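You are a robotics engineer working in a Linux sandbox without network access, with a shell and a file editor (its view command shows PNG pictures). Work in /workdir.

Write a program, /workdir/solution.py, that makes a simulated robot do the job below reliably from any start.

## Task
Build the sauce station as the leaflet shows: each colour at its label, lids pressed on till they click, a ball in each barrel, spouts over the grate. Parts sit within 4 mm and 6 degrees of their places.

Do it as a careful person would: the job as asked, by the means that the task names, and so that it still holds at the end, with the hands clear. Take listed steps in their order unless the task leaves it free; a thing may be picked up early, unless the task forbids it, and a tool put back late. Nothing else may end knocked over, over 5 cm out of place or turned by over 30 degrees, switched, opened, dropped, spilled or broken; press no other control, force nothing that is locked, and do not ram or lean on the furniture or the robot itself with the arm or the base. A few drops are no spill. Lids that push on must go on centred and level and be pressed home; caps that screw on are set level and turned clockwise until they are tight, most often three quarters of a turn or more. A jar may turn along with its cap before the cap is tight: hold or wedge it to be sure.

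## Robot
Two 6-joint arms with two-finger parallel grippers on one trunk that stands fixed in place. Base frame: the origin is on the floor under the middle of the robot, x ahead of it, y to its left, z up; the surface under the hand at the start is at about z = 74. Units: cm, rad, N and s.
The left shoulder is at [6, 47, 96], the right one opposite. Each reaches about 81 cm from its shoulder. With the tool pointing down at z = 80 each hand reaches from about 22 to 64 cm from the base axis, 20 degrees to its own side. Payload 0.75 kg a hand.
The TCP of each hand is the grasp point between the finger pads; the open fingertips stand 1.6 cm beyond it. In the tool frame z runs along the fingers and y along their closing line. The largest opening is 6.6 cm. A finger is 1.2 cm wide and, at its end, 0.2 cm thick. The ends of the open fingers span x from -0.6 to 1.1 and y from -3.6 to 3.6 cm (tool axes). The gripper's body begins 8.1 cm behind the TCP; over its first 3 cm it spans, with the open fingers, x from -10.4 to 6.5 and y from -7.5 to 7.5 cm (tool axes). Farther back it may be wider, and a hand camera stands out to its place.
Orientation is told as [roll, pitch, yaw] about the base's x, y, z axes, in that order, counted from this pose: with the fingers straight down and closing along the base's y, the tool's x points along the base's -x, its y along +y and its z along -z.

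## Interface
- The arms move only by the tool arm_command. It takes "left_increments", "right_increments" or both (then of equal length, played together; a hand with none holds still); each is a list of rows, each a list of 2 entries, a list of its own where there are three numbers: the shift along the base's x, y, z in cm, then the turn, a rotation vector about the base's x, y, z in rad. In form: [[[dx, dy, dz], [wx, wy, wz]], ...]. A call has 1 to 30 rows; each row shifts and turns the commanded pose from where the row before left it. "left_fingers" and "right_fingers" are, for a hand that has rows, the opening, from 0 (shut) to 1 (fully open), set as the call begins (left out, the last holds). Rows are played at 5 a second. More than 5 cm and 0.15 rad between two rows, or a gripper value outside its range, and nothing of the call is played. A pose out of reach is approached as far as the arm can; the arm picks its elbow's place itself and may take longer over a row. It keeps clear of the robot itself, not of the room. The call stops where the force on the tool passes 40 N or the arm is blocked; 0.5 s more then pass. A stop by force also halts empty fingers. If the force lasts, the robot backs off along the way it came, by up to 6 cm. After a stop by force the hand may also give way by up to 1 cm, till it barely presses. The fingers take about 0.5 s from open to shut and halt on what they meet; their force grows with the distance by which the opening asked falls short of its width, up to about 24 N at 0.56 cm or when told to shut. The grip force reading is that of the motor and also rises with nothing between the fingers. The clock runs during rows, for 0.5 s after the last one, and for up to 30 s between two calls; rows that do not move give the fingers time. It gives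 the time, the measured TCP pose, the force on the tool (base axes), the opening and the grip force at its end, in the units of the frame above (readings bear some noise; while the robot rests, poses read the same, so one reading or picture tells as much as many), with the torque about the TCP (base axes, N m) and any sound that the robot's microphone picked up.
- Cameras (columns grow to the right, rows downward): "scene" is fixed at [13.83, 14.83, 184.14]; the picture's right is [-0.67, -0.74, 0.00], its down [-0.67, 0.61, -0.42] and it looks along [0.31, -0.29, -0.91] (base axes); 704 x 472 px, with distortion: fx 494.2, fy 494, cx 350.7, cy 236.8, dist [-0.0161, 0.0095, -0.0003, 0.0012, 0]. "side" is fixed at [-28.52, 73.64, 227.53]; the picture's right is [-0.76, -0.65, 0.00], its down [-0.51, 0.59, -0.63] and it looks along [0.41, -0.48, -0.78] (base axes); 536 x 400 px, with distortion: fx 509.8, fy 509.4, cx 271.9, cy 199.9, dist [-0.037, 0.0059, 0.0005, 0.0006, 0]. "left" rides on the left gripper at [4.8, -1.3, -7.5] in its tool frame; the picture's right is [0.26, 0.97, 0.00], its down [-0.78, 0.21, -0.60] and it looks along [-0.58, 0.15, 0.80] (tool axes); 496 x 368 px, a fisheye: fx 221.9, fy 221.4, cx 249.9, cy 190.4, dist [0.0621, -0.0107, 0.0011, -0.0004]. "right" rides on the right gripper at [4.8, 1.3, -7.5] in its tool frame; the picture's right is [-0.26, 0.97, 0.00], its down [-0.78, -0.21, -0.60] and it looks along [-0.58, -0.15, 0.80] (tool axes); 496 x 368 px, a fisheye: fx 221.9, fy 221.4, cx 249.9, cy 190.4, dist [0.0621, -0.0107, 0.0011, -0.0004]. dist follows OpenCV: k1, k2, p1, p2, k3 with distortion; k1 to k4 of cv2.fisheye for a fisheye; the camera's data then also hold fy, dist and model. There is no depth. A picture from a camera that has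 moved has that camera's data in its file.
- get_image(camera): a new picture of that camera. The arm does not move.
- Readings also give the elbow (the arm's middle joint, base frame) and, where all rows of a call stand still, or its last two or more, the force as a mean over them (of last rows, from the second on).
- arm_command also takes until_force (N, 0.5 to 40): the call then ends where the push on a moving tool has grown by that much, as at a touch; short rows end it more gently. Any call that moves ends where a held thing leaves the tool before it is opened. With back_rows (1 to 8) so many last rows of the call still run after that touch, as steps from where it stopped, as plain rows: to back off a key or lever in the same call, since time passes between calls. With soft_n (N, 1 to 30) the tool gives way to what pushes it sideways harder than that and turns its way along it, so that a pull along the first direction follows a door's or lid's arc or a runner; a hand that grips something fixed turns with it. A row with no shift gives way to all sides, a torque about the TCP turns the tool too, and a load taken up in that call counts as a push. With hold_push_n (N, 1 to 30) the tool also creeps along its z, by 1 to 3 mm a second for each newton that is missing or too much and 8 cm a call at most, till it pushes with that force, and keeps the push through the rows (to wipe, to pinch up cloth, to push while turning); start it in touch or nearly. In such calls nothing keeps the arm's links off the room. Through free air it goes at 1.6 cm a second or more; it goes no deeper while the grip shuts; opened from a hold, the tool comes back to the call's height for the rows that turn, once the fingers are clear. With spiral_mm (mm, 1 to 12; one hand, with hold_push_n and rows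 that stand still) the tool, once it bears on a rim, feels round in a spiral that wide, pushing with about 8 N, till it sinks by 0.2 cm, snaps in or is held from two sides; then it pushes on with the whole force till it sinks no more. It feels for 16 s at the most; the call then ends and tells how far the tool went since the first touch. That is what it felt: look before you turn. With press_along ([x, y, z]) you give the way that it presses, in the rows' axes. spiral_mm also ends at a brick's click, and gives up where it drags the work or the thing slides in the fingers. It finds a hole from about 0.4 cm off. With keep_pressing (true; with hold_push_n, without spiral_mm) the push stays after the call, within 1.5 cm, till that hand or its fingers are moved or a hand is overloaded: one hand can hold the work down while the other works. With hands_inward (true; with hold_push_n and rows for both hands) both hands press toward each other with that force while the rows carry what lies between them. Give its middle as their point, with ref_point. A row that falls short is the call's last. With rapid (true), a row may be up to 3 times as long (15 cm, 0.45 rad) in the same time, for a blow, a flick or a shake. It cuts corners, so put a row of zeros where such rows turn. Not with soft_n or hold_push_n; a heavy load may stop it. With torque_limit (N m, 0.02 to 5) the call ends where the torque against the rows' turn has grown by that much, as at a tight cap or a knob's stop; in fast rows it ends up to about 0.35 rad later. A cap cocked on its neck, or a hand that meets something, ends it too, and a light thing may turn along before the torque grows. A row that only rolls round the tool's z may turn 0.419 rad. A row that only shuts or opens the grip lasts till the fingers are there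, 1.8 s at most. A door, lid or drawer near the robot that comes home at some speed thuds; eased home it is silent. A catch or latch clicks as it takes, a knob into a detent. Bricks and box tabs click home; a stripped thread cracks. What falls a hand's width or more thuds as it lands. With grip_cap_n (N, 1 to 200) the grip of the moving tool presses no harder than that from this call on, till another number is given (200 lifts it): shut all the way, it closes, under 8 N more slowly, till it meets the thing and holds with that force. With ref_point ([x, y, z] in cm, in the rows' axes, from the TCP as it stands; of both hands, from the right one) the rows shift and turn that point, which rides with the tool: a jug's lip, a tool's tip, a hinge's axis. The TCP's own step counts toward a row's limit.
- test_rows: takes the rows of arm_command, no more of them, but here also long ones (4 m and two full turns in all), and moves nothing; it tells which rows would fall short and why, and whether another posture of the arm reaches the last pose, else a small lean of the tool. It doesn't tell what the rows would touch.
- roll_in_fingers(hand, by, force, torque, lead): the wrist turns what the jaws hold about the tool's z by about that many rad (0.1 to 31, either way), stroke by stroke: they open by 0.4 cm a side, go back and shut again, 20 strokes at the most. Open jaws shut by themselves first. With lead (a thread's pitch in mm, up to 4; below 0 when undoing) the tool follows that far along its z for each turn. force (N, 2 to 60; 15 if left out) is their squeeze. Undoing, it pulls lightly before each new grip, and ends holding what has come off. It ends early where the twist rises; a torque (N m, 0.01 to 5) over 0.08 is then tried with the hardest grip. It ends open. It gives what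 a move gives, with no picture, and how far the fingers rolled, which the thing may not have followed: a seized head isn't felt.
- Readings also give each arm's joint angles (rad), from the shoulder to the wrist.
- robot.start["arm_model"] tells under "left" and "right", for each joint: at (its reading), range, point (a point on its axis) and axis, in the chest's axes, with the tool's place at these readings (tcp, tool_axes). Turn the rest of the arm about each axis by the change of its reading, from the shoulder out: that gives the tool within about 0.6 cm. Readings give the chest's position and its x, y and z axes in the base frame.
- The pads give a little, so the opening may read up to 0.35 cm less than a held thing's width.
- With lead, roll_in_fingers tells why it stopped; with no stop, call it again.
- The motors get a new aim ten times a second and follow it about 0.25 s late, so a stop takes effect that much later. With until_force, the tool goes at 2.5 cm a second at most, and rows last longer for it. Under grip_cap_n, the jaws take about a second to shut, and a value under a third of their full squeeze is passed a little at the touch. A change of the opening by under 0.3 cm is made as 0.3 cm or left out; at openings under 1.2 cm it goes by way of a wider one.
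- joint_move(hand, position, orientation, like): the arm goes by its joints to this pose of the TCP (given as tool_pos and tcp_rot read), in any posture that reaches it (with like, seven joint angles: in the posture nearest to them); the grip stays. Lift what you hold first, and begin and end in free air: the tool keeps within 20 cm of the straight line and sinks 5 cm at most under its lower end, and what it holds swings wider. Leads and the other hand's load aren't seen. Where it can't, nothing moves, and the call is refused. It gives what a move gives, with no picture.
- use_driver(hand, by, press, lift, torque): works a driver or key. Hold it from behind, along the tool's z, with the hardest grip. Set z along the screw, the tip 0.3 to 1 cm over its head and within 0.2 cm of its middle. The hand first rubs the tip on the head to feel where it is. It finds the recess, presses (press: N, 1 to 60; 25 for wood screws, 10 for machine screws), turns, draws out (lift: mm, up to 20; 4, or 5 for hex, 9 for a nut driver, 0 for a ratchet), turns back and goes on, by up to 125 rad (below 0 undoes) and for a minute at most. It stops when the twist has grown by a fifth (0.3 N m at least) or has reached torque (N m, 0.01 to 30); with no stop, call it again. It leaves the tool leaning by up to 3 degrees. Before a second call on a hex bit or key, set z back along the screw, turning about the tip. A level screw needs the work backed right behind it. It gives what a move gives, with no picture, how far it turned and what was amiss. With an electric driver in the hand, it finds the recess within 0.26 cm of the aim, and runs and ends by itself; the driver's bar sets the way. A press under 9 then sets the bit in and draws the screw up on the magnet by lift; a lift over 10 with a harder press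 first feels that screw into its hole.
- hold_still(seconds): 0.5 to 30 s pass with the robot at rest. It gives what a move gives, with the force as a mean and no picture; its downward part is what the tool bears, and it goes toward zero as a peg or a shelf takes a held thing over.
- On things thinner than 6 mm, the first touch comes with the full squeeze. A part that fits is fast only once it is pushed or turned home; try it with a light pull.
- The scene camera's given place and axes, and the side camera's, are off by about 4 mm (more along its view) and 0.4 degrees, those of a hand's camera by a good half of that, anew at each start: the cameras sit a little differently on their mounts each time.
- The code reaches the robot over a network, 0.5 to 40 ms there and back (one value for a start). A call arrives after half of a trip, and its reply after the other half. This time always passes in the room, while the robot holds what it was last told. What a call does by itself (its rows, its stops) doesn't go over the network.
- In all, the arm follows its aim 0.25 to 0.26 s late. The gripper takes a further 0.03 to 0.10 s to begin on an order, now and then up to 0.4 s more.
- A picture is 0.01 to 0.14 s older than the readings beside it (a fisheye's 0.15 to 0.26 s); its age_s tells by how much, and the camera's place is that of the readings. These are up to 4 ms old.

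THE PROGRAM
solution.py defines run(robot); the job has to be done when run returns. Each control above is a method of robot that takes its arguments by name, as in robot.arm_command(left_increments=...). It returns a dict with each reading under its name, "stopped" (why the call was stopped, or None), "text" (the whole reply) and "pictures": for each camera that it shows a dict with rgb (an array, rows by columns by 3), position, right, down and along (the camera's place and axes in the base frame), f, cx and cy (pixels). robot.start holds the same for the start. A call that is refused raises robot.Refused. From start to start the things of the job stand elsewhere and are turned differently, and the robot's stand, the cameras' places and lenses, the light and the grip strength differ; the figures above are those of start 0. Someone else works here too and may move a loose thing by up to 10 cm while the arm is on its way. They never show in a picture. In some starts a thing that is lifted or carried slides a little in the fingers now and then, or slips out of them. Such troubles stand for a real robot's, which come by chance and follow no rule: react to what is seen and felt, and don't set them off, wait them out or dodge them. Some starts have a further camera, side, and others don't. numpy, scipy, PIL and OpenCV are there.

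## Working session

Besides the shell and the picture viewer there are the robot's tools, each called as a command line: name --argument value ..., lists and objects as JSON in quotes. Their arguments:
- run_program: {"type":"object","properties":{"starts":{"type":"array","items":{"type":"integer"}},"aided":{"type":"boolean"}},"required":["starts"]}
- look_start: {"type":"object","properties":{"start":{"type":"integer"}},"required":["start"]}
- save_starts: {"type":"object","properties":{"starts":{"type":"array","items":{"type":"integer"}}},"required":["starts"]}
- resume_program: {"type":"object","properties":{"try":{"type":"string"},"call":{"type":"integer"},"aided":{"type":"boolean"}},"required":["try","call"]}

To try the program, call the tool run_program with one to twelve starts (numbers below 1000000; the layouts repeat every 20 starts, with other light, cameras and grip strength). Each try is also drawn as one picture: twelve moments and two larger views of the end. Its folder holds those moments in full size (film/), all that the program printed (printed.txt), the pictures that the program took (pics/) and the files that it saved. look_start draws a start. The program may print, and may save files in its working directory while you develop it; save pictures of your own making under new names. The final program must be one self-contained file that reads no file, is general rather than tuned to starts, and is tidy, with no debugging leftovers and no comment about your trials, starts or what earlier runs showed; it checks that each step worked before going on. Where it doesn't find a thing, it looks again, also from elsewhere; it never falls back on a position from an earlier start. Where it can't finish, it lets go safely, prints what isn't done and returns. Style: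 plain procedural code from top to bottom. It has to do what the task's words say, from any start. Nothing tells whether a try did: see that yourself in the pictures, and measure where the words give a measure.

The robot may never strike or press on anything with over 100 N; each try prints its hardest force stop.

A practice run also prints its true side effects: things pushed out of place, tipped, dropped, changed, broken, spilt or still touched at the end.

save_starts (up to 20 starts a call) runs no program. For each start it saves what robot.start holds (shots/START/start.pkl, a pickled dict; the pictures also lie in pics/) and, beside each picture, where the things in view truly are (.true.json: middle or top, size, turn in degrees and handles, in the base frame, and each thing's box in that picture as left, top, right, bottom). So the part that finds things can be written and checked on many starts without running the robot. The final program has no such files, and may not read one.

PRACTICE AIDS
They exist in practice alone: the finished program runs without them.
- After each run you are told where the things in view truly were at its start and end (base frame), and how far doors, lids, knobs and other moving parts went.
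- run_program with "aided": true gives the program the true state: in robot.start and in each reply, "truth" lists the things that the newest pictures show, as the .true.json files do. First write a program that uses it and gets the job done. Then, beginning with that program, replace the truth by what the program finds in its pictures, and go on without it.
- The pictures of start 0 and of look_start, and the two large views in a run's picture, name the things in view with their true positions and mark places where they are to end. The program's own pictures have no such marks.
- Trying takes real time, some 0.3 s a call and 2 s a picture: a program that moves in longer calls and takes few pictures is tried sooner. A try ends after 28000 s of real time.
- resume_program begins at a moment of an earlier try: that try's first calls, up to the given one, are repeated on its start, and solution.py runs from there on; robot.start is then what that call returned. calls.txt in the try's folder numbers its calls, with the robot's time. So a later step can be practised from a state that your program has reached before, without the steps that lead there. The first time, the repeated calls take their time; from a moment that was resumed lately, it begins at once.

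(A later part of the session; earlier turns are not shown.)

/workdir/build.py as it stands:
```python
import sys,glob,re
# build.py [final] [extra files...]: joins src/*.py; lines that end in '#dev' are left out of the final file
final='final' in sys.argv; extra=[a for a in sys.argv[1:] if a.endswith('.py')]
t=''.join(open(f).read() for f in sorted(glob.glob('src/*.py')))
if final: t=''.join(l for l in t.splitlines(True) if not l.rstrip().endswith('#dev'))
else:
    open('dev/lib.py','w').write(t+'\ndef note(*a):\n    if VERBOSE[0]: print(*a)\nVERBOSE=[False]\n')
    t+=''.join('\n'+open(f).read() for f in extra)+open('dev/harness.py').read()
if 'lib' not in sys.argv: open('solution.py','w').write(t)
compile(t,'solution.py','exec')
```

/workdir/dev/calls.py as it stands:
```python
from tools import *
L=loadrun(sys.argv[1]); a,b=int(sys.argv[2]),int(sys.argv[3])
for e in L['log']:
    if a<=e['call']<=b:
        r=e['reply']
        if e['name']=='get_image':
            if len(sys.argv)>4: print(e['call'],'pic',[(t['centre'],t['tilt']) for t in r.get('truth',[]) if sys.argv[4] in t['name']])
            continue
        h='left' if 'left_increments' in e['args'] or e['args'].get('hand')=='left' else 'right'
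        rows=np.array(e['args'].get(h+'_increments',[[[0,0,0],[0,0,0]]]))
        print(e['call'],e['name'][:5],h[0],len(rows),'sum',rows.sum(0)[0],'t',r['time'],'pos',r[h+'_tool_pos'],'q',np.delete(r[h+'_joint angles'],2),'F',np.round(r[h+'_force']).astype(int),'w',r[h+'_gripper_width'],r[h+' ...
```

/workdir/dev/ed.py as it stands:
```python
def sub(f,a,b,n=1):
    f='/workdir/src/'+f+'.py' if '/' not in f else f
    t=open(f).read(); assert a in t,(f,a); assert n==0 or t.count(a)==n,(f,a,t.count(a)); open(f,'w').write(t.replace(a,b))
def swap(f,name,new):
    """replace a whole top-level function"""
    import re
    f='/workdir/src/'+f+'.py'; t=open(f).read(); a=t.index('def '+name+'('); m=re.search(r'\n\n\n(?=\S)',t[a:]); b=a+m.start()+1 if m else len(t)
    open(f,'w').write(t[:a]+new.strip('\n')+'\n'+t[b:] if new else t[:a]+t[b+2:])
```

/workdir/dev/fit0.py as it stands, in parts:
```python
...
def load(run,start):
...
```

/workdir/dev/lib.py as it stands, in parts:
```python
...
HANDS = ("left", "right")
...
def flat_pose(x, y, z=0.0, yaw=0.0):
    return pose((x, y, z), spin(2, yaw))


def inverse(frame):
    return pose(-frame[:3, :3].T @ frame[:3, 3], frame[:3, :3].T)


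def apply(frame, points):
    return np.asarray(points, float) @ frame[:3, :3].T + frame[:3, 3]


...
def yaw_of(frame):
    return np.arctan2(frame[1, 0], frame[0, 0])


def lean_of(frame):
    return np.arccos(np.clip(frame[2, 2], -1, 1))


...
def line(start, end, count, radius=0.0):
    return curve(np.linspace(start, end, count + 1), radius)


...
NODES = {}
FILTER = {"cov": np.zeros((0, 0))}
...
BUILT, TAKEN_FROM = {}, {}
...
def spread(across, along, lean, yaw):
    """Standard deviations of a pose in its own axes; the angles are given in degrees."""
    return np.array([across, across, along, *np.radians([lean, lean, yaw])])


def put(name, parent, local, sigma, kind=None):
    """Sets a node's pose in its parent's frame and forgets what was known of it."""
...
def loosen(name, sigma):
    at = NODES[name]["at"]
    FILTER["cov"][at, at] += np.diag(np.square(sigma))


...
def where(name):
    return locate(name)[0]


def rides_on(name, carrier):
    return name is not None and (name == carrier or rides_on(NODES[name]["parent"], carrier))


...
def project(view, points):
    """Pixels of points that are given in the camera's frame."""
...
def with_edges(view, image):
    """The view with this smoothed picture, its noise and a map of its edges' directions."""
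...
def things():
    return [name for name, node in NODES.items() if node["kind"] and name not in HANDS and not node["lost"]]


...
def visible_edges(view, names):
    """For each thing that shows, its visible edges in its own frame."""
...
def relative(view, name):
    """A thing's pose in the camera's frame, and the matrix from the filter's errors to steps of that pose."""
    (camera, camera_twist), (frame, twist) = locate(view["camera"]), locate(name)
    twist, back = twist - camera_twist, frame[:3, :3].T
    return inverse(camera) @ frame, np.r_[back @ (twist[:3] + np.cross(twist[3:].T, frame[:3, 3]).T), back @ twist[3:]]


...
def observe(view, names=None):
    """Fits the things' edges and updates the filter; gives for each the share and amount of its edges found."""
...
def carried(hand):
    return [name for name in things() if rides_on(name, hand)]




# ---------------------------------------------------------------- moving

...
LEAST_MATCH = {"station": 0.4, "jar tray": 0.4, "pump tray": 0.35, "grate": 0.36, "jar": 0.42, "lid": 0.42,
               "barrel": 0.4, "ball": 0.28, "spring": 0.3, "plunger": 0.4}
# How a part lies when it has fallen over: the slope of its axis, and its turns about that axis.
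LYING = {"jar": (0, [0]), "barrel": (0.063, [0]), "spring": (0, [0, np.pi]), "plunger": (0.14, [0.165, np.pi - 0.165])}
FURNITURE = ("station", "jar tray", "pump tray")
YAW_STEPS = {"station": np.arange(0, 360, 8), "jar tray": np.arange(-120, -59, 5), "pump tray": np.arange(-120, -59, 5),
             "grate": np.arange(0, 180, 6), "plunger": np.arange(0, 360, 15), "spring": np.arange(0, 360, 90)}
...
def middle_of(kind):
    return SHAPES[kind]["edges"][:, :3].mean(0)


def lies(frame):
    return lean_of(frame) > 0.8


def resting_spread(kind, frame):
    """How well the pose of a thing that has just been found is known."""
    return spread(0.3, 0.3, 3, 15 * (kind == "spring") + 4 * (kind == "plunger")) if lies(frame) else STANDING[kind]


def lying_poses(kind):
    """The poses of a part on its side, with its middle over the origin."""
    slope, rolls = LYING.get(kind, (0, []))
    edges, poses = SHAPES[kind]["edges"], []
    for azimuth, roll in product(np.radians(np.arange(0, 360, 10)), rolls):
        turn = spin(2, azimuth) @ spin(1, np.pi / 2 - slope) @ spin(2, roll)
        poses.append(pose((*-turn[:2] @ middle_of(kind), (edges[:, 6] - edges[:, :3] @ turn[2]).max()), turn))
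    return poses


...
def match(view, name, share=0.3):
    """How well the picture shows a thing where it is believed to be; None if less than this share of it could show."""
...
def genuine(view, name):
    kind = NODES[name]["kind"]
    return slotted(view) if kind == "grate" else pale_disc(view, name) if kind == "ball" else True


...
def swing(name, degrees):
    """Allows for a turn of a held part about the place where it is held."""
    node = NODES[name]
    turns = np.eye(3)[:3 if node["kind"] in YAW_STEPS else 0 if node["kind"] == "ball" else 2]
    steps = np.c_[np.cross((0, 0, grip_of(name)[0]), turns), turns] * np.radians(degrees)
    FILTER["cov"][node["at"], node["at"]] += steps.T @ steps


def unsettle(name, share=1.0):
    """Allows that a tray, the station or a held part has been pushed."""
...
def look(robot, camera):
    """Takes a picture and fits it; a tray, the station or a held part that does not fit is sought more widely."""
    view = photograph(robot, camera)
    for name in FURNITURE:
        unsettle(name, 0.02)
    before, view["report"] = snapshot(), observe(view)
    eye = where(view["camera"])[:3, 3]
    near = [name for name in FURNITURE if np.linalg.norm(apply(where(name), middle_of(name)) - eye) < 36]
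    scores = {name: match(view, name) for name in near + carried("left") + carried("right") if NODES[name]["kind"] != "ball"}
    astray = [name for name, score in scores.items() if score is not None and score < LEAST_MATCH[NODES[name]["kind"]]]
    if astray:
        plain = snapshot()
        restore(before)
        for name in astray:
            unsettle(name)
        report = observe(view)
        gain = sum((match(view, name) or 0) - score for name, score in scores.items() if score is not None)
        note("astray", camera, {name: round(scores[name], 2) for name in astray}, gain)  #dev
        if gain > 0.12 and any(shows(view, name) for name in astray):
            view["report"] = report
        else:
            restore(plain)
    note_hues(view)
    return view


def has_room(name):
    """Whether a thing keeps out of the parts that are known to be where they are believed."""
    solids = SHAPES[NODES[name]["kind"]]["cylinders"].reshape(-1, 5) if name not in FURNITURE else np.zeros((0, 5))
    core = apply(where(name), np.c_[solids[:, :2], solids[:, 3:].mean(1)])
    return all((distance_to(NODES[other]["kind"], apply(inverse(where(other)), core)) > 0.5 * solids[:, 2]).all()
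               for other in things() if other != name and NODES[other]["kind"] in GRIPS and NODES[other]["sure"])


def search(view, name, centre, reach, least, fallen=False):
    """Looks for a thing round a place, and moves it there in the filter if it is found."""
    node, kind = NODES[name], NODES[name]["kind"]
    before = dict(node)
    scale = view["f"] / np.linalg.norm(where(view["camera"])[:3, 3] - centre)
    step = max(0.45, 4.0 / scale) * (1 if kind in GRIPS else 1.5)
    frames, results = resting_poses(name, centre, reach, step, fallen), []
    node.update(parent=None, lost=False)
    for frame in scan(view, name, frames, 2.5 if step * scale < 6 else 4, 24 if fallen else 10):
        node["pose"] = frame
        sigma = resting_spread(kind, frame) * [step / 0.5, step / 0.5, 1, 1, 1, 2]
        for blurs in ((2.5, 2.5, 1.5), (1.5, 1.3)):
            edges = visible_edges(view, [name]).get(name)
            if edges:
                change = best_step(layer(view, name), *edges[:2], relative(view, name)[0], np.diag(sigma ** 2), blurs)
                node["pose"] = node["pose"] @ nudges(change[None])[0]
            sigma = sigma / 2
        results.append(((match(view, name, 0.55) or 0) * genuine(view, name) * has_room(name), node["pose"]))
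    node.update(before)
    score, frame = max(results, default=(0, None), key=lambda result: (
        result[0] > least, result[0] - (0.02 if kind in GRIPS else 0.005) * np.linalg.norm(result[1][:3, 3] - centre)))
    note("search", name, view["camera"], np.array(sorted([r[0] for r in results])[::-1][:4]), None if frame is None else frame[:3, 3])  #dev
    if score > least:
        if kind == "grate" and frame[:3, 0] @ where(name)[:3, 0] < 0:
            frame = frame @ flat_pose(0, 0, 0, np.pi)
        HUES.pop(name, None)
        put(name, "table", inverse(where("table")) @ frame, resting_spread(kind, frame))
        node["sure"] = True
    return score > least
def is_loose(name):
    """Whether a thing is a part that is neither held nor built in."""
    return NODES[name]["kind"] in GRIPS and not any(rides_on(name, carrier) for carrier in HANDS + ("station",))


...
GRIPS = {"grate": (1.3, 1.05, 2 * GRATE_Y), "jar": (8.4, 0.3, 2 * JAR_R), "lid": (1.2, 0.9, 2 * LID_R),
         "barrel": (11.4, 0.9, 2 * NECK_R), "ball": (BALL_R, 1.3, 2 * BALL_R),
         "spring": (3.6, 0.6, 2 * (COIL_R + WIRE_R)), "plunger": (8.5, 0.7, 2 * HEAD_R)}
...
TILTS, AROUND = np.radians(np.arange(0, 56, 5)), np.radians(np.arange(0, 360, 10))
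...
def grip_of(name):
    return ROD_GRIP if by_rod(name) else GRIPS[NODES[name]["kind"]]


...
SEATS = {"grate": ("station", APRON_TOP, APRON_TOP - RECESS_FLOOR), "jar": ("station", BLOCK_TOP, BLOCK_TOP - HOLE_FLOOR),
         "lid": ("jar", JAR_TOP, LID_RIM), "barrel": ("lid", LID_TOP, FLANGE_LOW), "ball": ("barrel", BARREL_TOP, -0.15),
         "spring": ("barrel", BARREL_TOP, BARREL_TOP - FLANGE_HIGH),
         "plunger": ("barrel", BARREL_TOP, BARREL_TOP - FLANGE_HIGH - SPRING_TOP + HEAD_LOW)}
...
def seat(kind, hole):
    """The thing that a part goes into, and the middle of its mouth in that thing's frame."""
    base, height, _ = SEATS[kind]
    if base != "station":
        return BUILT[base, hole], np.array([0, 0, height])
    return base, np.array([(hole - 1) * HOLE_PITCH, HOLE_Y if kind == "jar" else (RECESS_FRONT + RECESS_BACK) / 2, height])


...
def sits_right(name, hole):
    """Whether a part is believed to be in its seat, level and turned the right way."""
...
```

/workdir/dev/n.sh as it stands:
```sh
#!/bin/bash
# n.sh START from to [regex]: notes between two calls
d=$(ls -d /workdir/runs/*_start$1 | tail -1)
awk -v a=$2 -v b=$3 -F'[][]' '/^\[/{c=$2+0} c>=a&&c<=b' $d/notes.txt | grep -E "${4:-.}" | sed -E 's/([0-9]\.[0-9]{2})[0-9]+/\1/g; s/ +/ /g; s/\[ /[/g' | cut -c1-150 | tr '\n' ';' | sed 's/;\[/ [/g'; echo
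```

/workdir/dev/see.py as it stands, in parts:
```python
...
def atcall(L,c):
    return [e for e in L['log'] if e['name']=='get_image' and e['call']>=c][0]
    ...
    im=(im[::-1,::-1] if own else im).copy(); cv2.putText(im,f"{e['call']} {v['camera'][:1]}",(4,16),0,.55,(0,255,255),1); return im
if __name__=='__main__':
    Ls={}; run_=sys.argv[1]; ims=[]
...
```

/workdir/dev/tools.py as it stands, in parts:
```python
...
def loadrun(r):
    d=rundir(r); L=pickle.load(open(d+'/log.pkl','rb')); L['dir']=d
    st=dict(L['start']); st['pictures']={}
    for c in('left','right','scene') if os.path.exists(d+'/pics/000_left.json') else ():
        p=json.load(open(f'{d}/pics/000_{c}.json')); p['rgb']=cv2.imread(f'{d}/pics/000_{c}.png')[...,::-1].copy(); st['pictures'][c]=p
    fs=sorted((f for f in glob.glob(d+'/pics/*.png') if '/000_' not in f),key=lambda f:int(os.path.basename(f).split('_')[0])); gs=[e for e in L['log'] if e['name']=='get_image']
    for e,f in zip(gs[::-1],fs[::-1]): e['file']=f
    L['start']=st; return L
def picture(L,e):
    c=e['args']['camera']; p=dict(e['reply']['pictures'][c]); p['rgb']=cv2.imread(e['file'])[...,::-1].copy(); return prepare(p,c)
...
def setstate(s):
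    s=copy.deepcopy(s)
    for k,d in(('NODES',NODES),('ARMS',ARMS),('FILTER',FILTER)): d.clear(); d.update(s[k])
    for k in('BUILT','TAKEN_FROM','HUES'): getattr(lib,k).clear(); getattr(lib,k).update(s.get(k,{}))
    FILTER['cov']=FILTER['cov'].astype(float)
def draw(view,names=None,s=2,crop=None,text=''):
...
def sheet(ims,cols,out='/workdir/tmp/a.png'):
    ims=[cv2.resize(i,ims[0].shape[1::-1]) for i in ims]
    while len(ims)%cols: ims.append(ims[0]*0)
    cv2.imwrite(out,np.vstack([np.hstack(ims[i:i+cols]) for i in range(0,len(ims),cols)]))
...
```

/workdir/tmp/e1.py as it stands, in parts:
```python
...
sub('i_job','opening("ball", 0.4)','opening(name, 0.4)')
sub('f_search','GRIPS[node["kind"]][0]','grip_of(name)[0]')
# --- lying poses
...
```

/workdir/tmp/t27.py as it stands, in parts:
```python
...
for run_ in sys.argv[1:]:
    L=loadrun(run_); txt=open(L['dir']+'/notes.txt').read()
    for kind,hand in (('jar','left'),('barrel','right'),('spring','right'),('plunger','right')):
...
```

View /workdir/tmp/a.png

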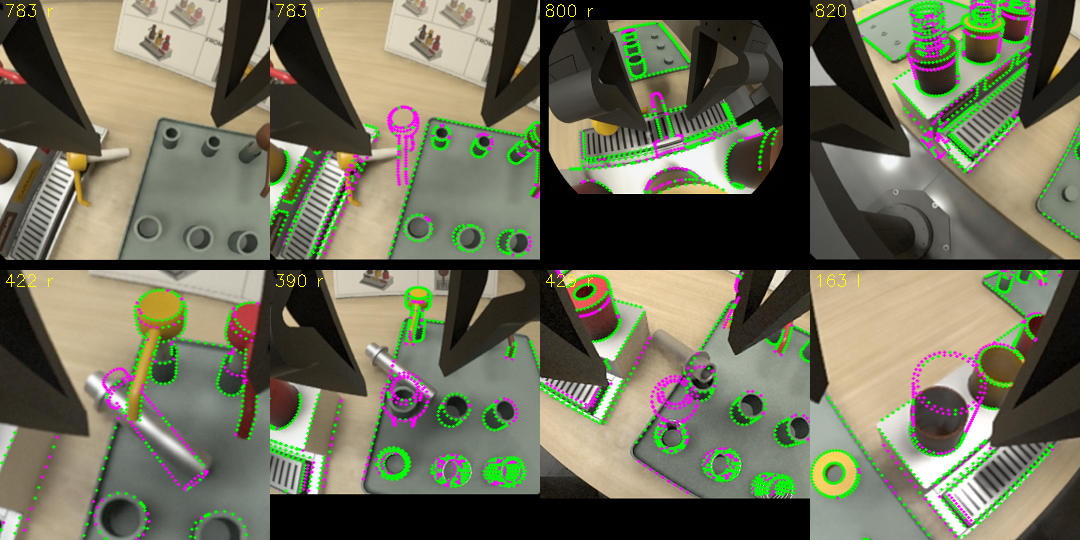

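```bash
cd /workdir && dev/n.sh 156 640 812 "search|MISHAP|missing|plan|before|place|tight|lifted|lowered|grip|viewpoint" | cut -c1-3000; ./py dev/calls.py 156 786 793 | cut -c1-190; for s in 141 143 151 156; do dev/n.sh $s 0 700 "DROPPED|plan (jar|barrel|spring|lid|ball)" | grep -o "DROPPED[^D]*" | cut -c1-100; done;  ./py dev/see.py 156 4 270 716:spring_2:10+ 722:spring_2:8+ 732:spring_2:8+ 738:spring_2:8+ 748:spring_2:8+ 760:spring_2:10+ 780:spring_2:10+ 795:spring_2:14+
```

```text
[644] MISHAP spring 0 DROPPED [649] plan spring 0 right 2.17 30. [652] before spring 0 0.59 [654] before spring 0 0.51 [657] at grip [-0.01 0.03 0.14] [658] grip spring 3.19 [660] lifted spring 0 0.47 3.19 [660] place spring 0 0 0.11 320. [671] lowered 1.79 [0.11 0. 0.08] 0.31 0.38 [676] placed spring 0 [0.04 -0.02 0. ] 0.94 -40.26 [676] plan spring 1 right 1.87 10. [680] before spring 1 0.65 [682] before spring 1 0.62 [683] at grip [-0.04 -0.06 -0.05] [684] grip spring 3.27 [686] lifted spring 1 0.5 3.27 [686] place spring 1 1 0.26 340. [701] lowered 1.79 [0.14 0.06 0.19] 0.44 0.34 [706] placed spring 1 [0.03 -0.06 0.05] 1.09 -19.23 [706] plan spring 2 right 1.69 0. [710] before spring 2 0.51 [712] before spring 2 0.56 [713] at grip [0.04 0.05 -0.01] [714] grip spring 3.19 [716] lifted spring 2 0.52 3.19 [716] place spring 2 2 0.07 20. [726] MISHAP spring 2 a pose is out of reach [728] place spring 2 2 0.63 70. [739] lowered 1.79 [0.43 0.26 1.66] 2.11 0.34 [739] MISHAP spring 2 the spring does not go in [741] place spring 2 2 0.55 50. [751] lowered 1.79 [0.31 0.36 1.57] 2.16 0.21 [751] MISHAP spring 2 the spring does not go in [753] tight route left -2.67 [5.1 2.51] {'right': -0.1} [778] missing spring 2 0.08 [778] search spring 2 right camera [0.47 0.46 0.44 0.44] [44.19 -37.76 74.44] [778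] plan spring 2 right 2.83 5. [781] before spring 2 0.4 [783] before spring 2 0.31 [784] at grip [-0.06 0.08 -0.04] [785] grip spring 3.19 [787] lifted spring 2 0.1 3.15 [787] place spring 2 2 0.09 30. [792] MISHAP spring 2 stopped in row 15 (right hand): the arm was blocked; the commanded pose is now the measured one [797] missing spring 2 0. [797] search spring 2 right camera [0.58 0.58 0.58 0.58] [45.49 -34.34 74.42] [797] plan spring 2 right 3.35 10. [800] before spring 2 0.46 [802] before spring 2 0.37 [803] at grip [0.03 -0.02 0.03] [804] grip spring 3.34 [806] lifted spring 2 0.07 3.31 [806] place spring 2 2 0.12 30. [811] MISHAP spring 2 stopped in row 10 (right hand): the held thing left the tool; the commanded pose is now the measured one;
786 arm_c r 9 sum [0.74 0.11 7.79] t 1523.7 pos [44.59, -36.69, 84.09] q [ 0.28  0.29  1.97 -0.06  0.76  0.09] F [  0   1 -11] w 3.15 30.7  
788 arm_c l 21 sum [13.19 16.01  6.75] t 1529.1 pos [36.37, 2.41, 95.78] q [ 0.97  0.28  1.69  0.04  0.51 -0.07] F [ 6 -8  0] w 6.61 0.1  
790 arm_c r 28 sum [-2.75 26.44  8.42] t 1533.2 pos [51.13, -26.41, 94.9] q [ 0.47  0.41  1.39 -0.1   1.2  -0.  ] F [4 2 3] w 0.42 0.2 stopped in row 15 (right hand): the arm was blocked; th
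791 joint l 1 sum [0 0 0] t 1533.9 pos [36.39, 2.44, 95.83] q [ 0.97  0.28  1.69  0.03  0.51 -0.07] F [ 1 -1 -2] w 6.61 0.1  : thud
stops so far: 1
792 joint r 1 sum [0 0 0] t 1534.7 pos [50.96, -26.29, 94.57] q [ 0.47  0.41  1.4  -0.09  1.19  0.  ] F [-1 -1 -2] w 0.0 25.6  
793 arm_c l 6 sum [ 0.1  -0.    4.45] t 1536.4 pos [36.42, 2.48, 98.79] q [ 0.97  0.24  1.64  0.02  0.6  -0.06] F [ 0  1 -6] w 6.61 0.1  
DROPPED [132] plan jar 0 left 3.01 25. [163] plan jar 2 left 3.01 25. [208] plan lid 0 left 7.44 35.
DROPPED [349] plan barrel 0 right 3.94 30. [379] plan barrel 2 right 3.34 15. [418] plan barrel 1 ri
DROPPED [143] plan jar 1 left 3.5 35. [174] plan jar 0 left 3.04 20. [214] plan jar 2 left 3.02 25. 
DROPPED [475] plan barrel 2 right 3.24 10. [505] plan ball 2 left 4.25 0. [550] plan ball 1 left 3.8
DROPPED [676] plan spring 1 right 1.8 15.;
DROPPED [129] plan jar 0 left 3.01 25. [156] plan jar 2 left 3.01 25. [190] plan lid 0 left 7.53 40.
DROPPED [426] plan barrel 0 right 3.05 0. [435] plan barrel 0 right 8.49 70. [444] plan barrel 0 rig
DROPPED [280] plan lid 0 left 7.46 35. [316] plan lid 2 left 6.44 15. [357] plan lid 1 left 6.38 10.
DROPPED [413] plan barrel 0 right 4.01 30. [440] plan barrel 2 right 3.31 15. [448] plan barrel 2 ri
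DROPPED [595] plan ball 0 left 3.47 0. [626] plan spring 0 right 2.17 30. [644] MISHAP spring 0 
DROPPED [649] plan spring 0 right 2.17 30. [676] plan spring 1 right 1.87 10.;
```

View /workdir/tmp/a.png

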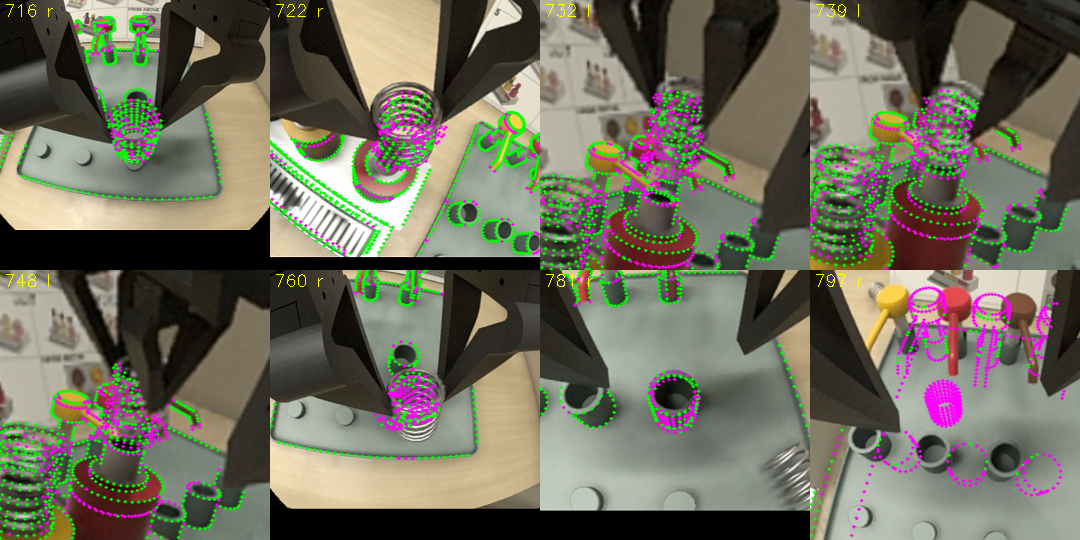

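```bash
cd /workdir && cat > tmp/t28.py <<'EOF'
from see import *
# true pose of held parts in the (estimated) tool frame; jumps between pictures
MID={'jar':4.95,'lid':.78,'barrel':6,'spring':2.2,'ball':.75,'grate':.83,'plunger':None}
first=True; rows=[]
for d in sorted(glob.glob('/workdir/runs/01[3589]*')):
    log=pickle.load(open(d+'/log.pkl','rb'))['log']; last={}
    for i,e in enumerate(log):
        if e['name']!='get_image' or 'truth' not in e['reply']: continue
        setstate(e['state']); T=e['reply']['truth']
        if first: print(T[0]); first=False
        held={n:h for h in HANDS for n in carried(h)}
        last={n:v for n,v in last.items() if n in held}
        for n,h in held.items():
            k=NODES[n]['kind']; c=apply(where(n),(0,-3.0,4.7) if k=='plunger' else (0,0,MID[k]))
            ts=[t for t in T if k in t['name'] and np.linalg.norm(np.array(t['centre'])-c)<3.5]
            if not ts: continue
            t=min(ts,key=lambda t:np.linalg.norm(np.array(t['centre'])-c)); p=apply(inverse(where(h)),t['centre'])
            if n in last and np.linalg.norm(p-last[n][0])>.55: rows.append((os.path.basename(d)[-3:],e['call'],n,p-last[n][0],t.get('tilt'),last[n][1],np.degrees(np.pi-lean_of(where(h)))))
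            last[n]=(p,t.get('tilt'))
for r in rows: print(r[0],r[1],r[2],r[3],r[5],'->',r[4],'tool',round(r[6]))
EOF
./py tmp/t28.py | cut -c1-250
```

```text
{'name': 'sauce station', 'centre': [54.0, -8.5, 77.3], 'size': [27.0, 15.3, 6.6], 'yaw': -150.0, 'tilt': 0, 'foot_top_z': [74.0, 80.6]}
102 184 jar 1 [0.19 0.6  0.12] 0 -> 1 tool 49
102 449 barrel 2 [ 0.42 -0.48 -0.07] 0 -> 1 tool 10
103 717 plunger 1 [ 0.35 -0.12 -0.43] 3 -> 1 tool 44
103 746 plunger 0 [ 0.59  0.2  -0.36] 4 -> 0 tool 28
103 775 plunger 2 [ 0.57 -0.11 -0.06] 4 -> 1 tool 15
107 235 jar 0 [ 0.44  0.21 -0.6 ] 0 -> 0 tool 20
109 709 spring 2 [-0.4   0.47  0.08] 0 -> 3 tool 1
109 735 plunger 1 [-0.34  0.82  0.23] 4 -> 1 tool 29
109 792 plunger 0 [-0.27  1.09  0.16] 4 -> 1 tool 20
109 823 plunger 2 [-0.5   0.85  0.15] 4 -> 1 tool 14
124 582 spring 0 [ 0.25  0.68 -0.13] 0 -> 1 tool 31
124 612 spring 1 [0.25 0.49 0.  ] 0 -> 2 tool 16
124 667 plunger 1 [-0.33 -0.8   0.72] 3 -> 2 tool 57
124 706 plunger 0 [-0.85 -0.42  0.34] 3 -> 0 tool 24
124 735 plunger 2 [-0.3  -0.72  0.24] 3 -> 0 tool 15
132 110 jar 1 [0.01 0.61 0.25] 1 -> 1 tool 40
132 153 jar 0 [-0.49 -0.12  0.48] 0 -> 0 tool 25
132 564 spring 1 [0.4  0.37 0.54] 0 -> 5 tool 17
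134 620 spring 2 [0.05 0.67 0.05] 0 -> 1 tool 12
134 649 plunger 1 [-0.11  0.74  0.02] 4 -> 1 tool 35
134 680 plunger 0 [-0.01  0.74  0.13] 3 -> 0 tool 23
134 712 plunger 2 [-0.13  0.66  0.13] 4 -> 0 tool 19
136 437 barrel 1 [ 0.47  0.52 -0.14] 1 -> 0 tool 29
136 628 spring 0 [ 0.11  0.69 -0.14] 0 -> 1 tool 25
136 725 plunger 2 [ 0.65  0.16 -0.26] 4 -> 1 tool 29
136 756 plunger 0 [ 0.26 -0.58  0.04] 9 -> 5 tool 23
142 434 barrel 1 [ 0.39 -0.62 -0.03] 1 -> 1 tool 24
142 461 barrel 2 [ 0.35 -0.45  0.09] 1 -> 0 tool 9
147 206 jar 0 [ 0.27  0.25 -0.48] 1 -> 0 tool 20
159 119 jar 1 [ 0.39 -0.58 -0.25] 0 -> 3 tool 39
159 147 jar 0 [0.02 0.85 0.21] 0 -> 1 tool 25
159 173 jar 2 [ 0.28  0.57 -0.03] 0 -> 0 tool 25
159 394 barrel 2 [-0.3  -0.4   0.38] 1 -> 0 tool 38
159 511 ball 1 [ 0.27 -0.3   0.66] 7 -> 40 tool 40
159 550 ball 0 [0.45 0.14 0.52] 6 -> 20 tool 20
159 610 spring 0 [-0.44 -0.67  0.21] 1 -> 1 tool 34
159 638 spring 1 [-0.22 -0.69  0.24] 0 -> 1 tool 22
159 694 plunger 1 [ 0.67  0.29 -0.58] 3 -> 2 tool 51
159 723 plunger 0 [ 0.8   0.22 -0.37] 3 -> 0 tool 28
143 189 jar 0 [ 0.2   0.53 -0.2 ] 0 -> 0 tool 20
143 523 ball 2 [ 0.43 -0.12  0.37] 13 -> 37 tool 35
143 745 plunger 1 [ 0.56  0.01 -0.31] 3 -> 1 tool 40
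143 841 plunger 2 [ 0.48  0.11 -0.3 ] 3 -> 0 tool 25
156 185 jar 1 [-0.18  0.64  0.17] 1 -> 0 tool 40
156 427 barrel 0 [ 0.46  0.4  -0.1 ] 1 -> 0 tool 29
156 665 spring 0 [ 0.3   0.69 -0.05] 0 -> 1 tool 31
156 732 spring 2 [-0.19 -0.58  0.01] 17 -> 19 tool 17
```

```bash
cd /workdir && cat > tmp/t28.py <<'EOF'
from see import *
MID={'jar':4.95,'lid':.78,'barrel':6,'spring':2.2,'ball':.75,'grate':.83,'plunger':None}
for d in sorted(glob.glob('/workdir/runs/01[3589]*')):
    log=pickle.load(open(d+'/log.pkl','rb'))['log']; seq={}
    for i,e in enumerate(log):
        if e['name']!='get_image' or 'truth' not in e['reply']: continue
        setstate(e['state']); T=e['reply']['truth']
        for n,h in {n:h for h in HANDS for n in carried(h)}.items():
            k=NODES[n]['kind']; c=apply(where(n),(0,-3.0,4.7) if k=='plunger' else (0,0,MID[k]))
            ts=[t for t in T if k in t['name'] and np.linalg.norm(np.array(t['centre'])-c)<3.5]
            if not ts or k in('ball','grate') or lies(TAKEN_FROM[n]): continue
            t=min(ts,key=lambda t:np.linalg.norm(np.array(t['centre'])-c))
            seq.setdefault(n,[]).append((e['call'],t['tilt'],round(np.degrees(lean_of(where(n)))),round(t['centre'][2]-c[2],1)))
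    for n,s in seq.items():
        if max(abs(a[1]-a[2]) for a in s)>5 or np.ptp([a[3] for a in s])>.8: print(os.path.basename(d)[-3:],n,' '.join(f'{c}:{a}/{b}/{z}' for c,a,b,z in s[:9]))
EOF
./py tmp/t28.py | cut -c1-200; ./py dev/see.py 156 4 270 716:spring_2:4 716:spring_2:4+ 721:spring_2:4 722:spring_2:4 
```

```text
Traceback (most recent call last):
  File "/workdir/tmp/t28.py", line 11, in <module>
    if not ts or k in('ball','grate') or lies(TAKEN_FROM[n]): continue
                                              ~~~~~~~~~~^^^
KeyError: 'jar 1'
```

View /workdir/tmp/a.png

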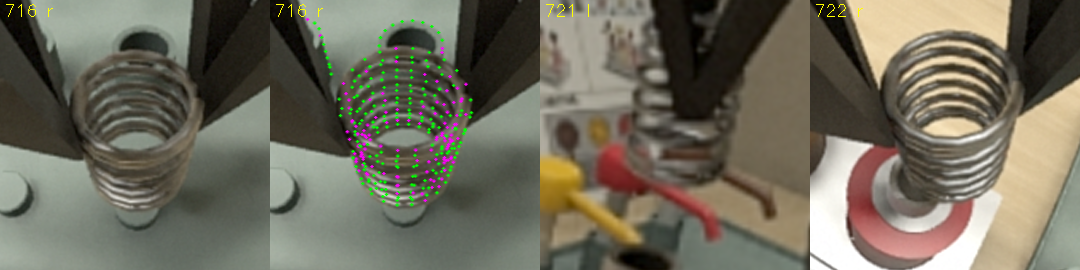

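```bash
cd /workdir && sed -i 's/lies(TAKEN_FROM\[n\])/lies(TAKEN_FROM.get(n,np.eye(4)))/' tmp/t28.py && ./py tmp/t28.py | cut -c1-200; dev/n.sh 156 716 760 "astray|align" | cut -c1-1500
```

```text
107 spring 0 620:0/1/0.0 623:1/1/-0.1 626:1/0/-0.3 627:1/1/-0.2 629:2/0/-0.3 630:2/0/-0.3 636:2/0/-0.3 637:2/0/-0.2 639:9/1/-0.1
131 spring 0 565:0/1/0.1 568:1/1/-0.1 571:1/0/0.1 572:1/20/1.1 576:15/0/0.0 577:15/0/0.0 579:13/1/0.1 584:13/27/1.0 586:5/0/0.3
136 plunger 0 751:8/2/-0.7 753:9/4/-0.2 756:5/1/-0.3 757:5/4/-0.1 761:1/0/-0.1 762:1/0/0.0 764:1/0/0.1 766:1/0/0.0
137 jar 2 198:0/0/-2.6 200:0/0/-3.0 202:1/0/-3.0 203:1/1/-3.0 209:0/0/-0.9 210:0/1/0.2 216:0/0/0.1 217:0/0/0.2 219:0/0/0.1
170 spring 2 634:0/3/0.1 636:0/2/0.3 639:12/1/1.3 640:12/4/0.4 646:15/0/0.6 647:15/0/0.5 653:15/0/0.4 654:15/0/0.3 656:10/2/0.5
170 plunger 2 702:12/2/-0.9 710:8/2/0.3
156 spring 2 716:0/2/-0.0 718:0/2/0.1 721:13/0/1.0 722:13/5/1.0 725:17/0/1.0 726:17/17/0.5 730:17/21/0.4 732:19/0/0.5 733:19/14/0.3
[718] astray left {'spring 2': 0.24} 0.18 [721] astray left {'spring 2': 0.29} 0.04 [722] align [0.01 -0.09 1.55] [-2.84 -2.25 -2.38] [0.29, 0.4] [0.72, 0.93] [725] astray left {'spring 2': 0.27} 0.13 [726] astray right {'spring 2': 0.25} 0.38 [726] align [1.08 0.12 0.47] [0.85 20.74 3.35] [0.26, 0.63] [0.72, 0.92] [730] astray left {'spring 2': 0.17} 0.11 [732] astray left {'spring 2': 0.18} 0.14 [733] align [-0.65 -0.28 1.75] [0.65 -11.8 1.56] [0.29, 0.5] [0.74, 0.63] [737] align [0.03 -0.01 0.02] [0.21 0.54 -0.45] [0.44, 0.56] [0.74, 0.64] [745] astray left {'spring 2': 0.16} 0.13 [746] align [0.05 -0.05 1.4 ] [0.15 1.1 -2.33] [0.14, 0.55] [0.73, 0.7] [748] astray left {'spring 2': 0.19} 0.08 [749] align [-0.02 -0. -0. ] [-0.16 -0.02 -1.85] [0.19, 0.55] [0.74, 0.67] [751] astray left {'spring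 2': 0.21} 0.1 [759] astray left {'spring 2': 0.22} 0.13 [760] astray right {'spring 2': 0.17} 0.35;
```

```bash
cd /workdir && cat > tmp/t29.py <<'EOF'
from see import *
import re
res={}
for d in sorted(glob.glob('/workdir/runs/018*'))[:5]:
    L=loadrun(d); txt=open(d+'/notes.txt').read()
    for m in re.finditer(r'\[(\d+)\] place (\w+(?: \d)?) (\d) ',txt):
        name,hole=m[2],int(m[3]); kind=name.split()[0]
        if kind=='ball': continue
        e=atcall(L,int(m[1])+1); setstate(e['state'])
        if NODES[name]['parent'] not in HANDS or e['args']['camera']==NODES[name]['parent']: continue
        v=picture(L,e); observe(v); base,mouth=seat(kind,hole)
        put(name,base,flat_pose(*(mouth-(0,0,SEATS[kind][2])),yaw_of(inverse(where(base))@where('station'))),spread(0.12,0.15,1,4*(kind in YAW_STEPS)))
        observe(v); a=(match(v,name) or 0)*genuine(v,name); unsettle(name,1.5); observe(v); b=(match(v,name) or 0)*genuine(v,name)*sits_right(name,hole)
        res.setdefault(kind,[]).append((a,b))
for k,v in res.items(): print(k,LEAST_MATCH[k],np.sort(np.array(v),0)[::-1][:6].T.round(2).tolist())
EOF
./py tmp/t29.py; grep -h "inspect" runs/018*/notes.txt | awk '$NF!="None"{k=$3; v[k]=v[k] " " $NF} END{for(k in v) print k, v[k]}' | ./py -c "
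import sys,numpy as np
for l in sys.stdin:
    p=l.split(); a=np.array([float(x) for x in p[1:]]); print(p[0],len(a),np.percentile(a,[0,10,50]).round(2))"
```

```text
grate 0.36 [[0.0, 0.0, 0.0, 0.0, 0.0], [0.0, 0.0, 0.0, 0.0, 0.0]]
jar 0.42 [[0.49, 0.44, 0.28, 0.17, 0.16, 0.16], [0.1, 0.1, 0.0, 0.0, 0.0, 0.0]]
lid 0.42 [[0.33, 0.33, 0.33, 0.32, 0.31, 0.31], [0.3, 0.21, 0.13, 0.0, 0.0, 0.0]]
barrel 0.4 [[0.33, 0.28, 0.24, 0.21, 0.15, 0.14], [0.0, 0.0, 0.0, 0.0, 0.0, 0.0]]
spring 0.3 [[0.26, 0.23, 0.22, 0.22, 0.22, 0.21], [0.28, 0.23, 0.22, 0.2, 0.19, 0.19]]
plunger 0.4 [[0.32, 0.3, 0.27, 0.23, 0.22, 0.22], [0.0, 0.0, 0.0, 0.0, 0.0, 0.0]]
jar 36 [0.65 0.68 0.74]
barrel 36 [0.48 0.52 0.7 ]
lid 36 [0.48 0.55 0.62]
plunger 45 [0.44 0.5  0.65]
spring 36 [0.41 0.46 0.52]
grate 12 [0.77 0.77 0.82]
```

```bash
cd /workdir && cat > tmp/e3.py <<'EOF'
import sys; sys.path.insert(0,'dev')
from ed import *
swap('f_search','unsettle','''
def slip(name, share):
    """Allows that a held part has slid between the fingers and turned about their closing line."""
    node = NODES[name]
    across, closing, along = node["pose"][:3, :3]
    steps = share * np.array([np.r_[0.4 * across, 0, 0, 0], np.r_[0.5 * along, 0, 0, 0],
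                              0.14 * np.r_[np.cross((0, 0, grip_of(name)[0]), closing), closing]])
    FILTER["cov"][node["at"], node["at"]] += steps.T @ steps


def unsettle(name, share=1.0):
    """Allows that a thing has been pushed."""
    if name in FURNITURE:
        loosen(name, share * spread(1.0, 0, 0, 4))
    elif NODES[name]["parent"] in HANDS:
        loosen(name, share * spread(0.1, 0.1, 0, 7 * (NODES[name]["kind"] in YAW_STEPS)))
        swing(name, share * 2)
        slip(name, share)
    else:
        loosen(name, share * spread(0.35, 0.45, 0, 0))
        swing(name, share * 7)
''')
sub('f_search','''    near = [name for name in FURNITURE if np.linalg.norm(apply(where(name), middle_of(name)) - eye) < 36]
    scores = {name: match(view, name) for name in near + carried("left") + carried("right") if NODES[name]["kind"] != "ball"}
''','''    near = [name for name in FURNITURE if np.linalg.norm(apply(where(name), middle_of(name)) - eye) < 36]
    near += [name for name in in_hand() if NODES[name]["kind"] != "ball" and (
        NODES[name]["parent"] == camera or NODES[name]["kind"] != "spring" and np.linalg.norm(where(name)[:3, 3] - eye) < 30)]
    scores = {name: match(view, name) for name in near}
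''')
swap('i_job','in_hand','')
sub('d_vision','''    return [name for name in things() if rides_on(name, hand)]
''','''    return [name for name in things() if rides_on(name, hand)]


def in_hand():
    return carried("left") + carried("right")
''')
EOF
./py tmp/e3.py; python build.py; cat > tmp/cases.py <<'EOF'
from see import *
MIDS={'jar':(0,0,4.95),'barrel':(0,0,6),'spring':(0,0,2.2),'plunger':(0,-3.0,4.7)}
def cases(pattern,most=5):
    out=[]
    for d in sorted(sum([glob.glob('/workdir/runs/'+p) for p in pattern],[])):
        L=loadrun(d); got={}
        for e in L['log']:
            if e['name']!='get_image' or 'truth' not in e['reply']: continue
            setstate(e['state'])
            if in_hand(): continue
            for t in e['reply']['truth']:
                k=[k for k in MIDS if k in t['name']]
                if not k or t['tilt']<30: continue
                k=k[0]; names=[n for n in things() if NODES[n]['kind']==k and is_loose(n) and n in TAKEN_FROM]
                if not names: continue
                cam=e['args']['camera']; loc=apply(inverse(where(cam+' camera')),t['centre'])
                key=(k,tuple(np.round(np.array(t['centre'])/3)))
                if cam!='scene' and (np.linalg.norm(loc)>38 or loc[2]<.72*np.linalg.norm(loc)): continue
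                eye=where(cam+' camera')[:3,3]
                if any(np.linalg.norm(eye-p)<3 for p in got.get(key,[])) or len(got.get(key,[]))>=most: continue
                got.setdefault(key,[]).append(eye); out.append((L,e,names[0],t))
    return out
if __name__=='__main__':
    C=cases(sys.argv[1:]); ims=[]
    for L,e,n,t in C:
        setstate(e['state']); v=picture(L,e); loc=apply(inverse(where(v['camera'])),t['centre']); c=project(v,loc); h=v['f']*10/np.linalg.norm(loc); s=150/2/h
        im=cv2.warpAffine(v['rgb'][...,::-1].copy(),np.array([[s,0,75-s*c[0]],[0,s,75-s*c[1]]]),(150,150),flags=cv2.INTER_CUBIC)[::-1,::-1].copy()
        cv2.putText(im,f"{L['dir'][-3:]} {e['call']} {t['tilt']}",(2,12),0,.4,(0,255,255),1); ims.append(im)
    sheet(ims,8); print(len(C))
EOF
cp tmp/cases.py dev/; ./py dev/cases.py "018_start170" "019*"
```

```text
27
```

View /workdir/tmp/a.png

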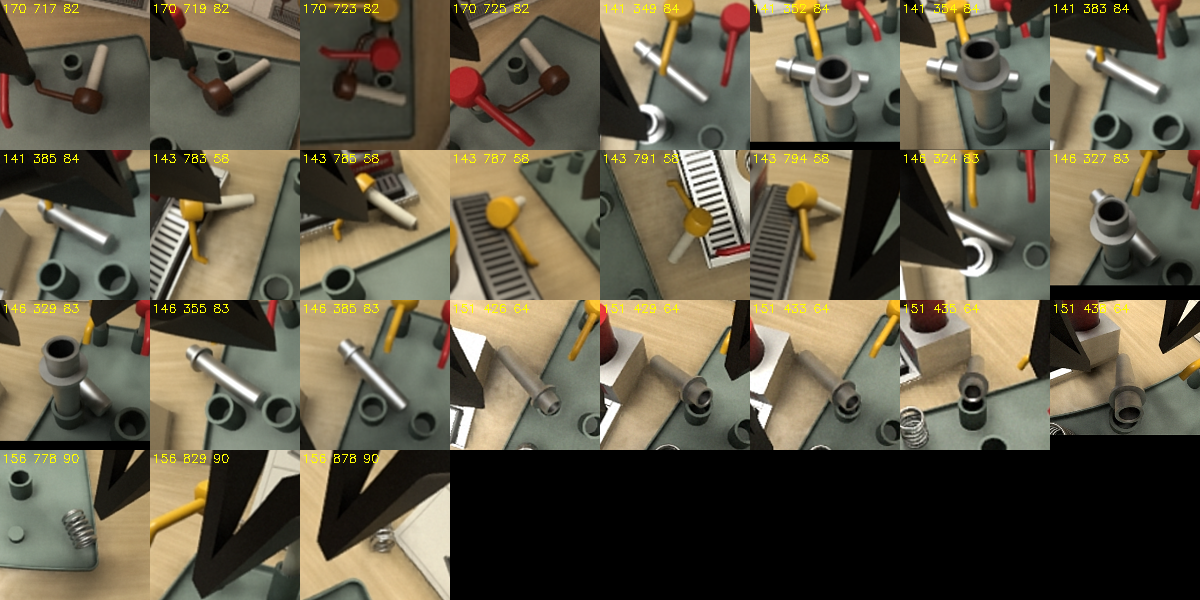

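```bash
cd /workdir && cat > tmp/e4.py <<'EOF'
import sys; sys.path.insert(0,'dev')
from ed import *
sub('f_search','''# How a part lies when it has fallen over: the slope of its axis, and its turns about that axis.
LYING = {"jar": (0, [0]), "barrel": (0.063, [0]), "spring": (0, [0, np.pi]), "plunger": (0.14, [0.165, np.pi - 0.165])}
''','''# How a part that has fallen over may lie, flat or propped up: the slope of its axis and its turn about that axis.
LYING = {"jar": [(0, 0)], "barrel": [(0.063, 0), (0.42, 0)], "spring": [(0, 0), (0, np.pi)],
         "plunger": [(0.14, 0.165), (0.14, np.pi - 0.165), (0.5, 0.5), (0.5, np.pi - 0.5)]}
''')
sub('f_search','''    slope, rolls = LYING.get(kind, (0, []))
''','')
sub('f_search','for azimuth, roll in product(np.radians(np.arange(0, 360, 10)), rolls):','for azimuth, (slope, roll) in product(AROUND, LYING.get(kind, [])):')
sub('f_search','spread(0.3, 0.3, 3, 15 * (kind == "spring") + 4 * (kind == "plunger"))','spread(0.4, 0.5, 5, 10 * (kind in YAW_STEPS))')
sub('f_search','''def has_room(name):''','''def unexplained(view, name):
    """The view without the edges that the other things account for."""
    usable = view["usable"].copy()
    known = [other for other in things() if other != name and (NODES[other]["sure"] or other in FURNITURE)]
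    for other, (points, tangents, _) in visible_edges(view, known).items():
        ends = [project(view, apply(relative(view, other)[0], points + side * tangents)) for side in (-0.5, 0.5)]
        cv2.polylines(usable, np.stack(ends, 1).round().astype(np.int32), False, 0, 2)
    return with_edges(dict(view, usable=usable), view["image"]) | {"usable": view["usable"]}


def has_room(name):''')
sub('f_search','''    before = dict(node)
''','''    before = dict(node)
    view = unexplained(view, name) if kind in LYING else view
''')
sub('f_search','(0.02 if kind in GRIPS else 0.005)','(0.02 if kind in GRIPS and not fallen else 0.005)')
EOF
./py tmp/e4.py; python build.py; cat > tmp/t30.py <<'EOF'
from cases import *
N=[]; lib.note=lambda *a:N.append(a)
C=cases(sys.argv[1:]); ims=[]
for L,e,n,t in C:
    setstate(e['state']); v=picture(L,e); k=NODES[n]['kind']; NODES[n]['lost']=True; observe(v); NODES[n]['lost']=False; NODES[n]['sure']=False; t0=time.time()
    c=np.array(t['centre'])+(3,3,2); scene=v['camera'][0]=='s'
    search(v,n,c,16,0,False); up=N[-1][3][0] if len(N[-1][3]) else 0
    search(v,n,c,45 if scene else 16,0,True); f=where(n)
    print(L['dir'][-3:],e['call'],v['camera'][0],k,'up %.2f'%up,N[-1][3],'err %.1f'%np.linalg.norm(apply(f,MIDS[k])-t['centre']),round(np.degrees(lean_of(f))),t['tilt'],'t',round(time.time()-t0),flush=True)
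    loc=apply(inverse(where(v['camera'])),apply(f,MIDS[k])); ims.append(draw(v,[n],2,(apply(f,MIDS[k]),int(2*v['f']*9/np.linalg.norm(loc))),str(e['call'])))
sheet([cv2.resize(i,(150,150),interpolation=cv2.INTER_AREA) for i in ims],8)
EOF
./py tmp/t30.py "018_start170" "019*"
```

```text
170 717 r plunger up 0.26 [0.61 0.4  0.39 0.38] err 0.7 81 82 t 6
170 719 r plunger up 0.28 [0.47 0.42 0.41 0.41] err 17.5 68 82 t 6
170 723 s plunger up 0.38 [0.58 0.56 0.53 0.52] err 40.5 93 82 t 7
170 725 r plunger up 0.31 [0.67 0.55 0.54 0.52] err 0.9 83 82 t 6
141 349 r barrel up 0.37 [0.37 0.36 0.36 0.33] err 20.5 68 84 t 2
141 352 r barrel up 0.25 [0.33 0.22 0.22 0.21] err 5.2 87 84 t 3
141 354 r barrel up 0.32 [0.26 0.26 0.25 0.25] err 10.1 65 84 t 3
141 383 r barrel up 0.24 [0.35 0.29 0.29 0.29] err 0.1 84 84 t 3
141 385 r barrel up 0.28 [0.38 0.29 0.29 0.27] err 2.5 91 84 t 3
143 783 r plunger up 0.26 [0.34 0.34 0.32 0.32] err 3.6 2 58 t 5
143 785 r plunger up 0.35 [0.36 0.35 0.35 0.34] err 19.5 5 58 t 5
143 787 l plunger up 0.24 [0.55 0.54 0.51 0.5 ] err 1.0 55 58 t 5
143 791 s plunger up 0.29 [0.64 0.63 0.63 0.62] err 47.9 85 58 t 14
143 794 r plunger up 0.27 [0.45 0.4  0.34 0.33] err 12.3 74 58 t 4
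146 324 r barrel up 0.29 [0.51 0.51 0.47 0.47] err 2.3 95 83 t 2
146 327 r barrel up 0.23 [0.4  0.4  0.39 0.34] err 21.5 71 83 t 3
146 329 r barrel up 0.26 [0.38 0.38 0.36 0.35] err 21.2 71 83 t 4
146 355 r barrel up 0.32 [0.44 0.44 0.41 0.37] err 1.0 83 83 t 3
146 385 r barrel up 0.31 [0.53 0.4  0.4  0.39] err 8.6 1 83 t 3
151 426 r barrel up 0.28 [0.52 0.51 0.49 0.45] err 0.5 63 64 t 4
151 429 r barrel up 0.39 [0.52 0.48 0.45 0.43] err 0.4 65 64 t 4
151 433 r barrel up 0.26 [0.5  0.5  0.42 0.39] err 0.4 65 64 t 3
151 435 r barrel up 0.43 [0.59 0.59 0.58 0.53] err 0.2 65 64 t 3
151 438 r barrel up 0.37 [0.58 0.39 0.36 0.32] err 0.4 65 64 t 5
156 778 r spring up 0.22 [0.5  0.5  0.5  0.49] err 1.4 98 90 t 6
156 829 r spring up 0.33 [0 0 0 0] err 12.6 2 90 t 3
156 878 r spring up 0.29 [0 0 0 0] err 18.5 2 90 t 3
```

```bash
cd /workdir && cat > tmp/t31.py <<'EOF'
from cases import *
N=[]; lib.note=lambda *a:N.append(a)
C=[c for c in cases(["019*"]) if c[1]['call'] in (349,383,324,355,385,426,783,778)]; ims=[]
for L,e,n,t in C:
    setstate(e['state']); v=picture(L,e); k=NODES[n]['kind']; NODES[n]['lost']=True; observe(v); NODES[n]['lost']=False; NODES[n]['sure']=False
    search(v,n,np.array(t['centre']),1.5,0,True); f=where(n); a=match(v,n); observe(v)
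    print(L['dir'][-3:],e['call'],k,N[-1][3],a,match(v,n),'err %.1f'%np.linalg.norm(apply(where(n),MIDS[k])-t['centre']),round(np.degrees(lean_of(where(n)))),t['tilt'])
    loc=apply(inverse(where(v['camera'])),t['centre']); ims.append(draw(v,[n],3,(np.array(t['centre']),int(3*v['f']*8/np.linalg.norm(loc))),str(e['call'])))
sheet([cv2.resize(i,(260,260),interpolation=cv2.INTER_AREA) for i in ims],5)
EOF
./py tmp/t31.py
```

```text
141 349 barrel [0.26 0.21 0.21 0.21] 0.27350178360939026 0.27290812134742737 err 5.3 100 84
141 383 barrel [0.34 0.32 0.32 0.31] 0.3477863371372223 0.3549462556838989 err 0.7 82 84
141 385 barrel [0.37 0.3  0.29 0.28] 0.36498168110847473 0.356526643037796 err 0.6 83 84
143 783 plunger [0.38 0.23 0.22 0.21] 0.5223251581192017 0.5260508060455322 err 0.4 55 58
146 324 barrel [0.39 0.32 0.32 0.28] 0.4143819510936737 0.46786829829216003 err 2.8 93 83
146 355 barrel [0.44 0.43 0.42 0.34] 0.4591355323791504 0.4670165777206421 err 0.9 79 83
146 385 barrel [0.33 0.33 0.32 0.32] 0.4019743800163269 0.4150662422180176 err 1.1 66 83
151 426 barrel [0.37 0.36 0.35 0.32] 0.3946787118911743 0.43530139327049255 err 0.3 72 64
156 778 spring [0.5  0.5  0.49 0.49] 0.4944516122341156 0.4884737730026245 err 1.4 98 90
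```

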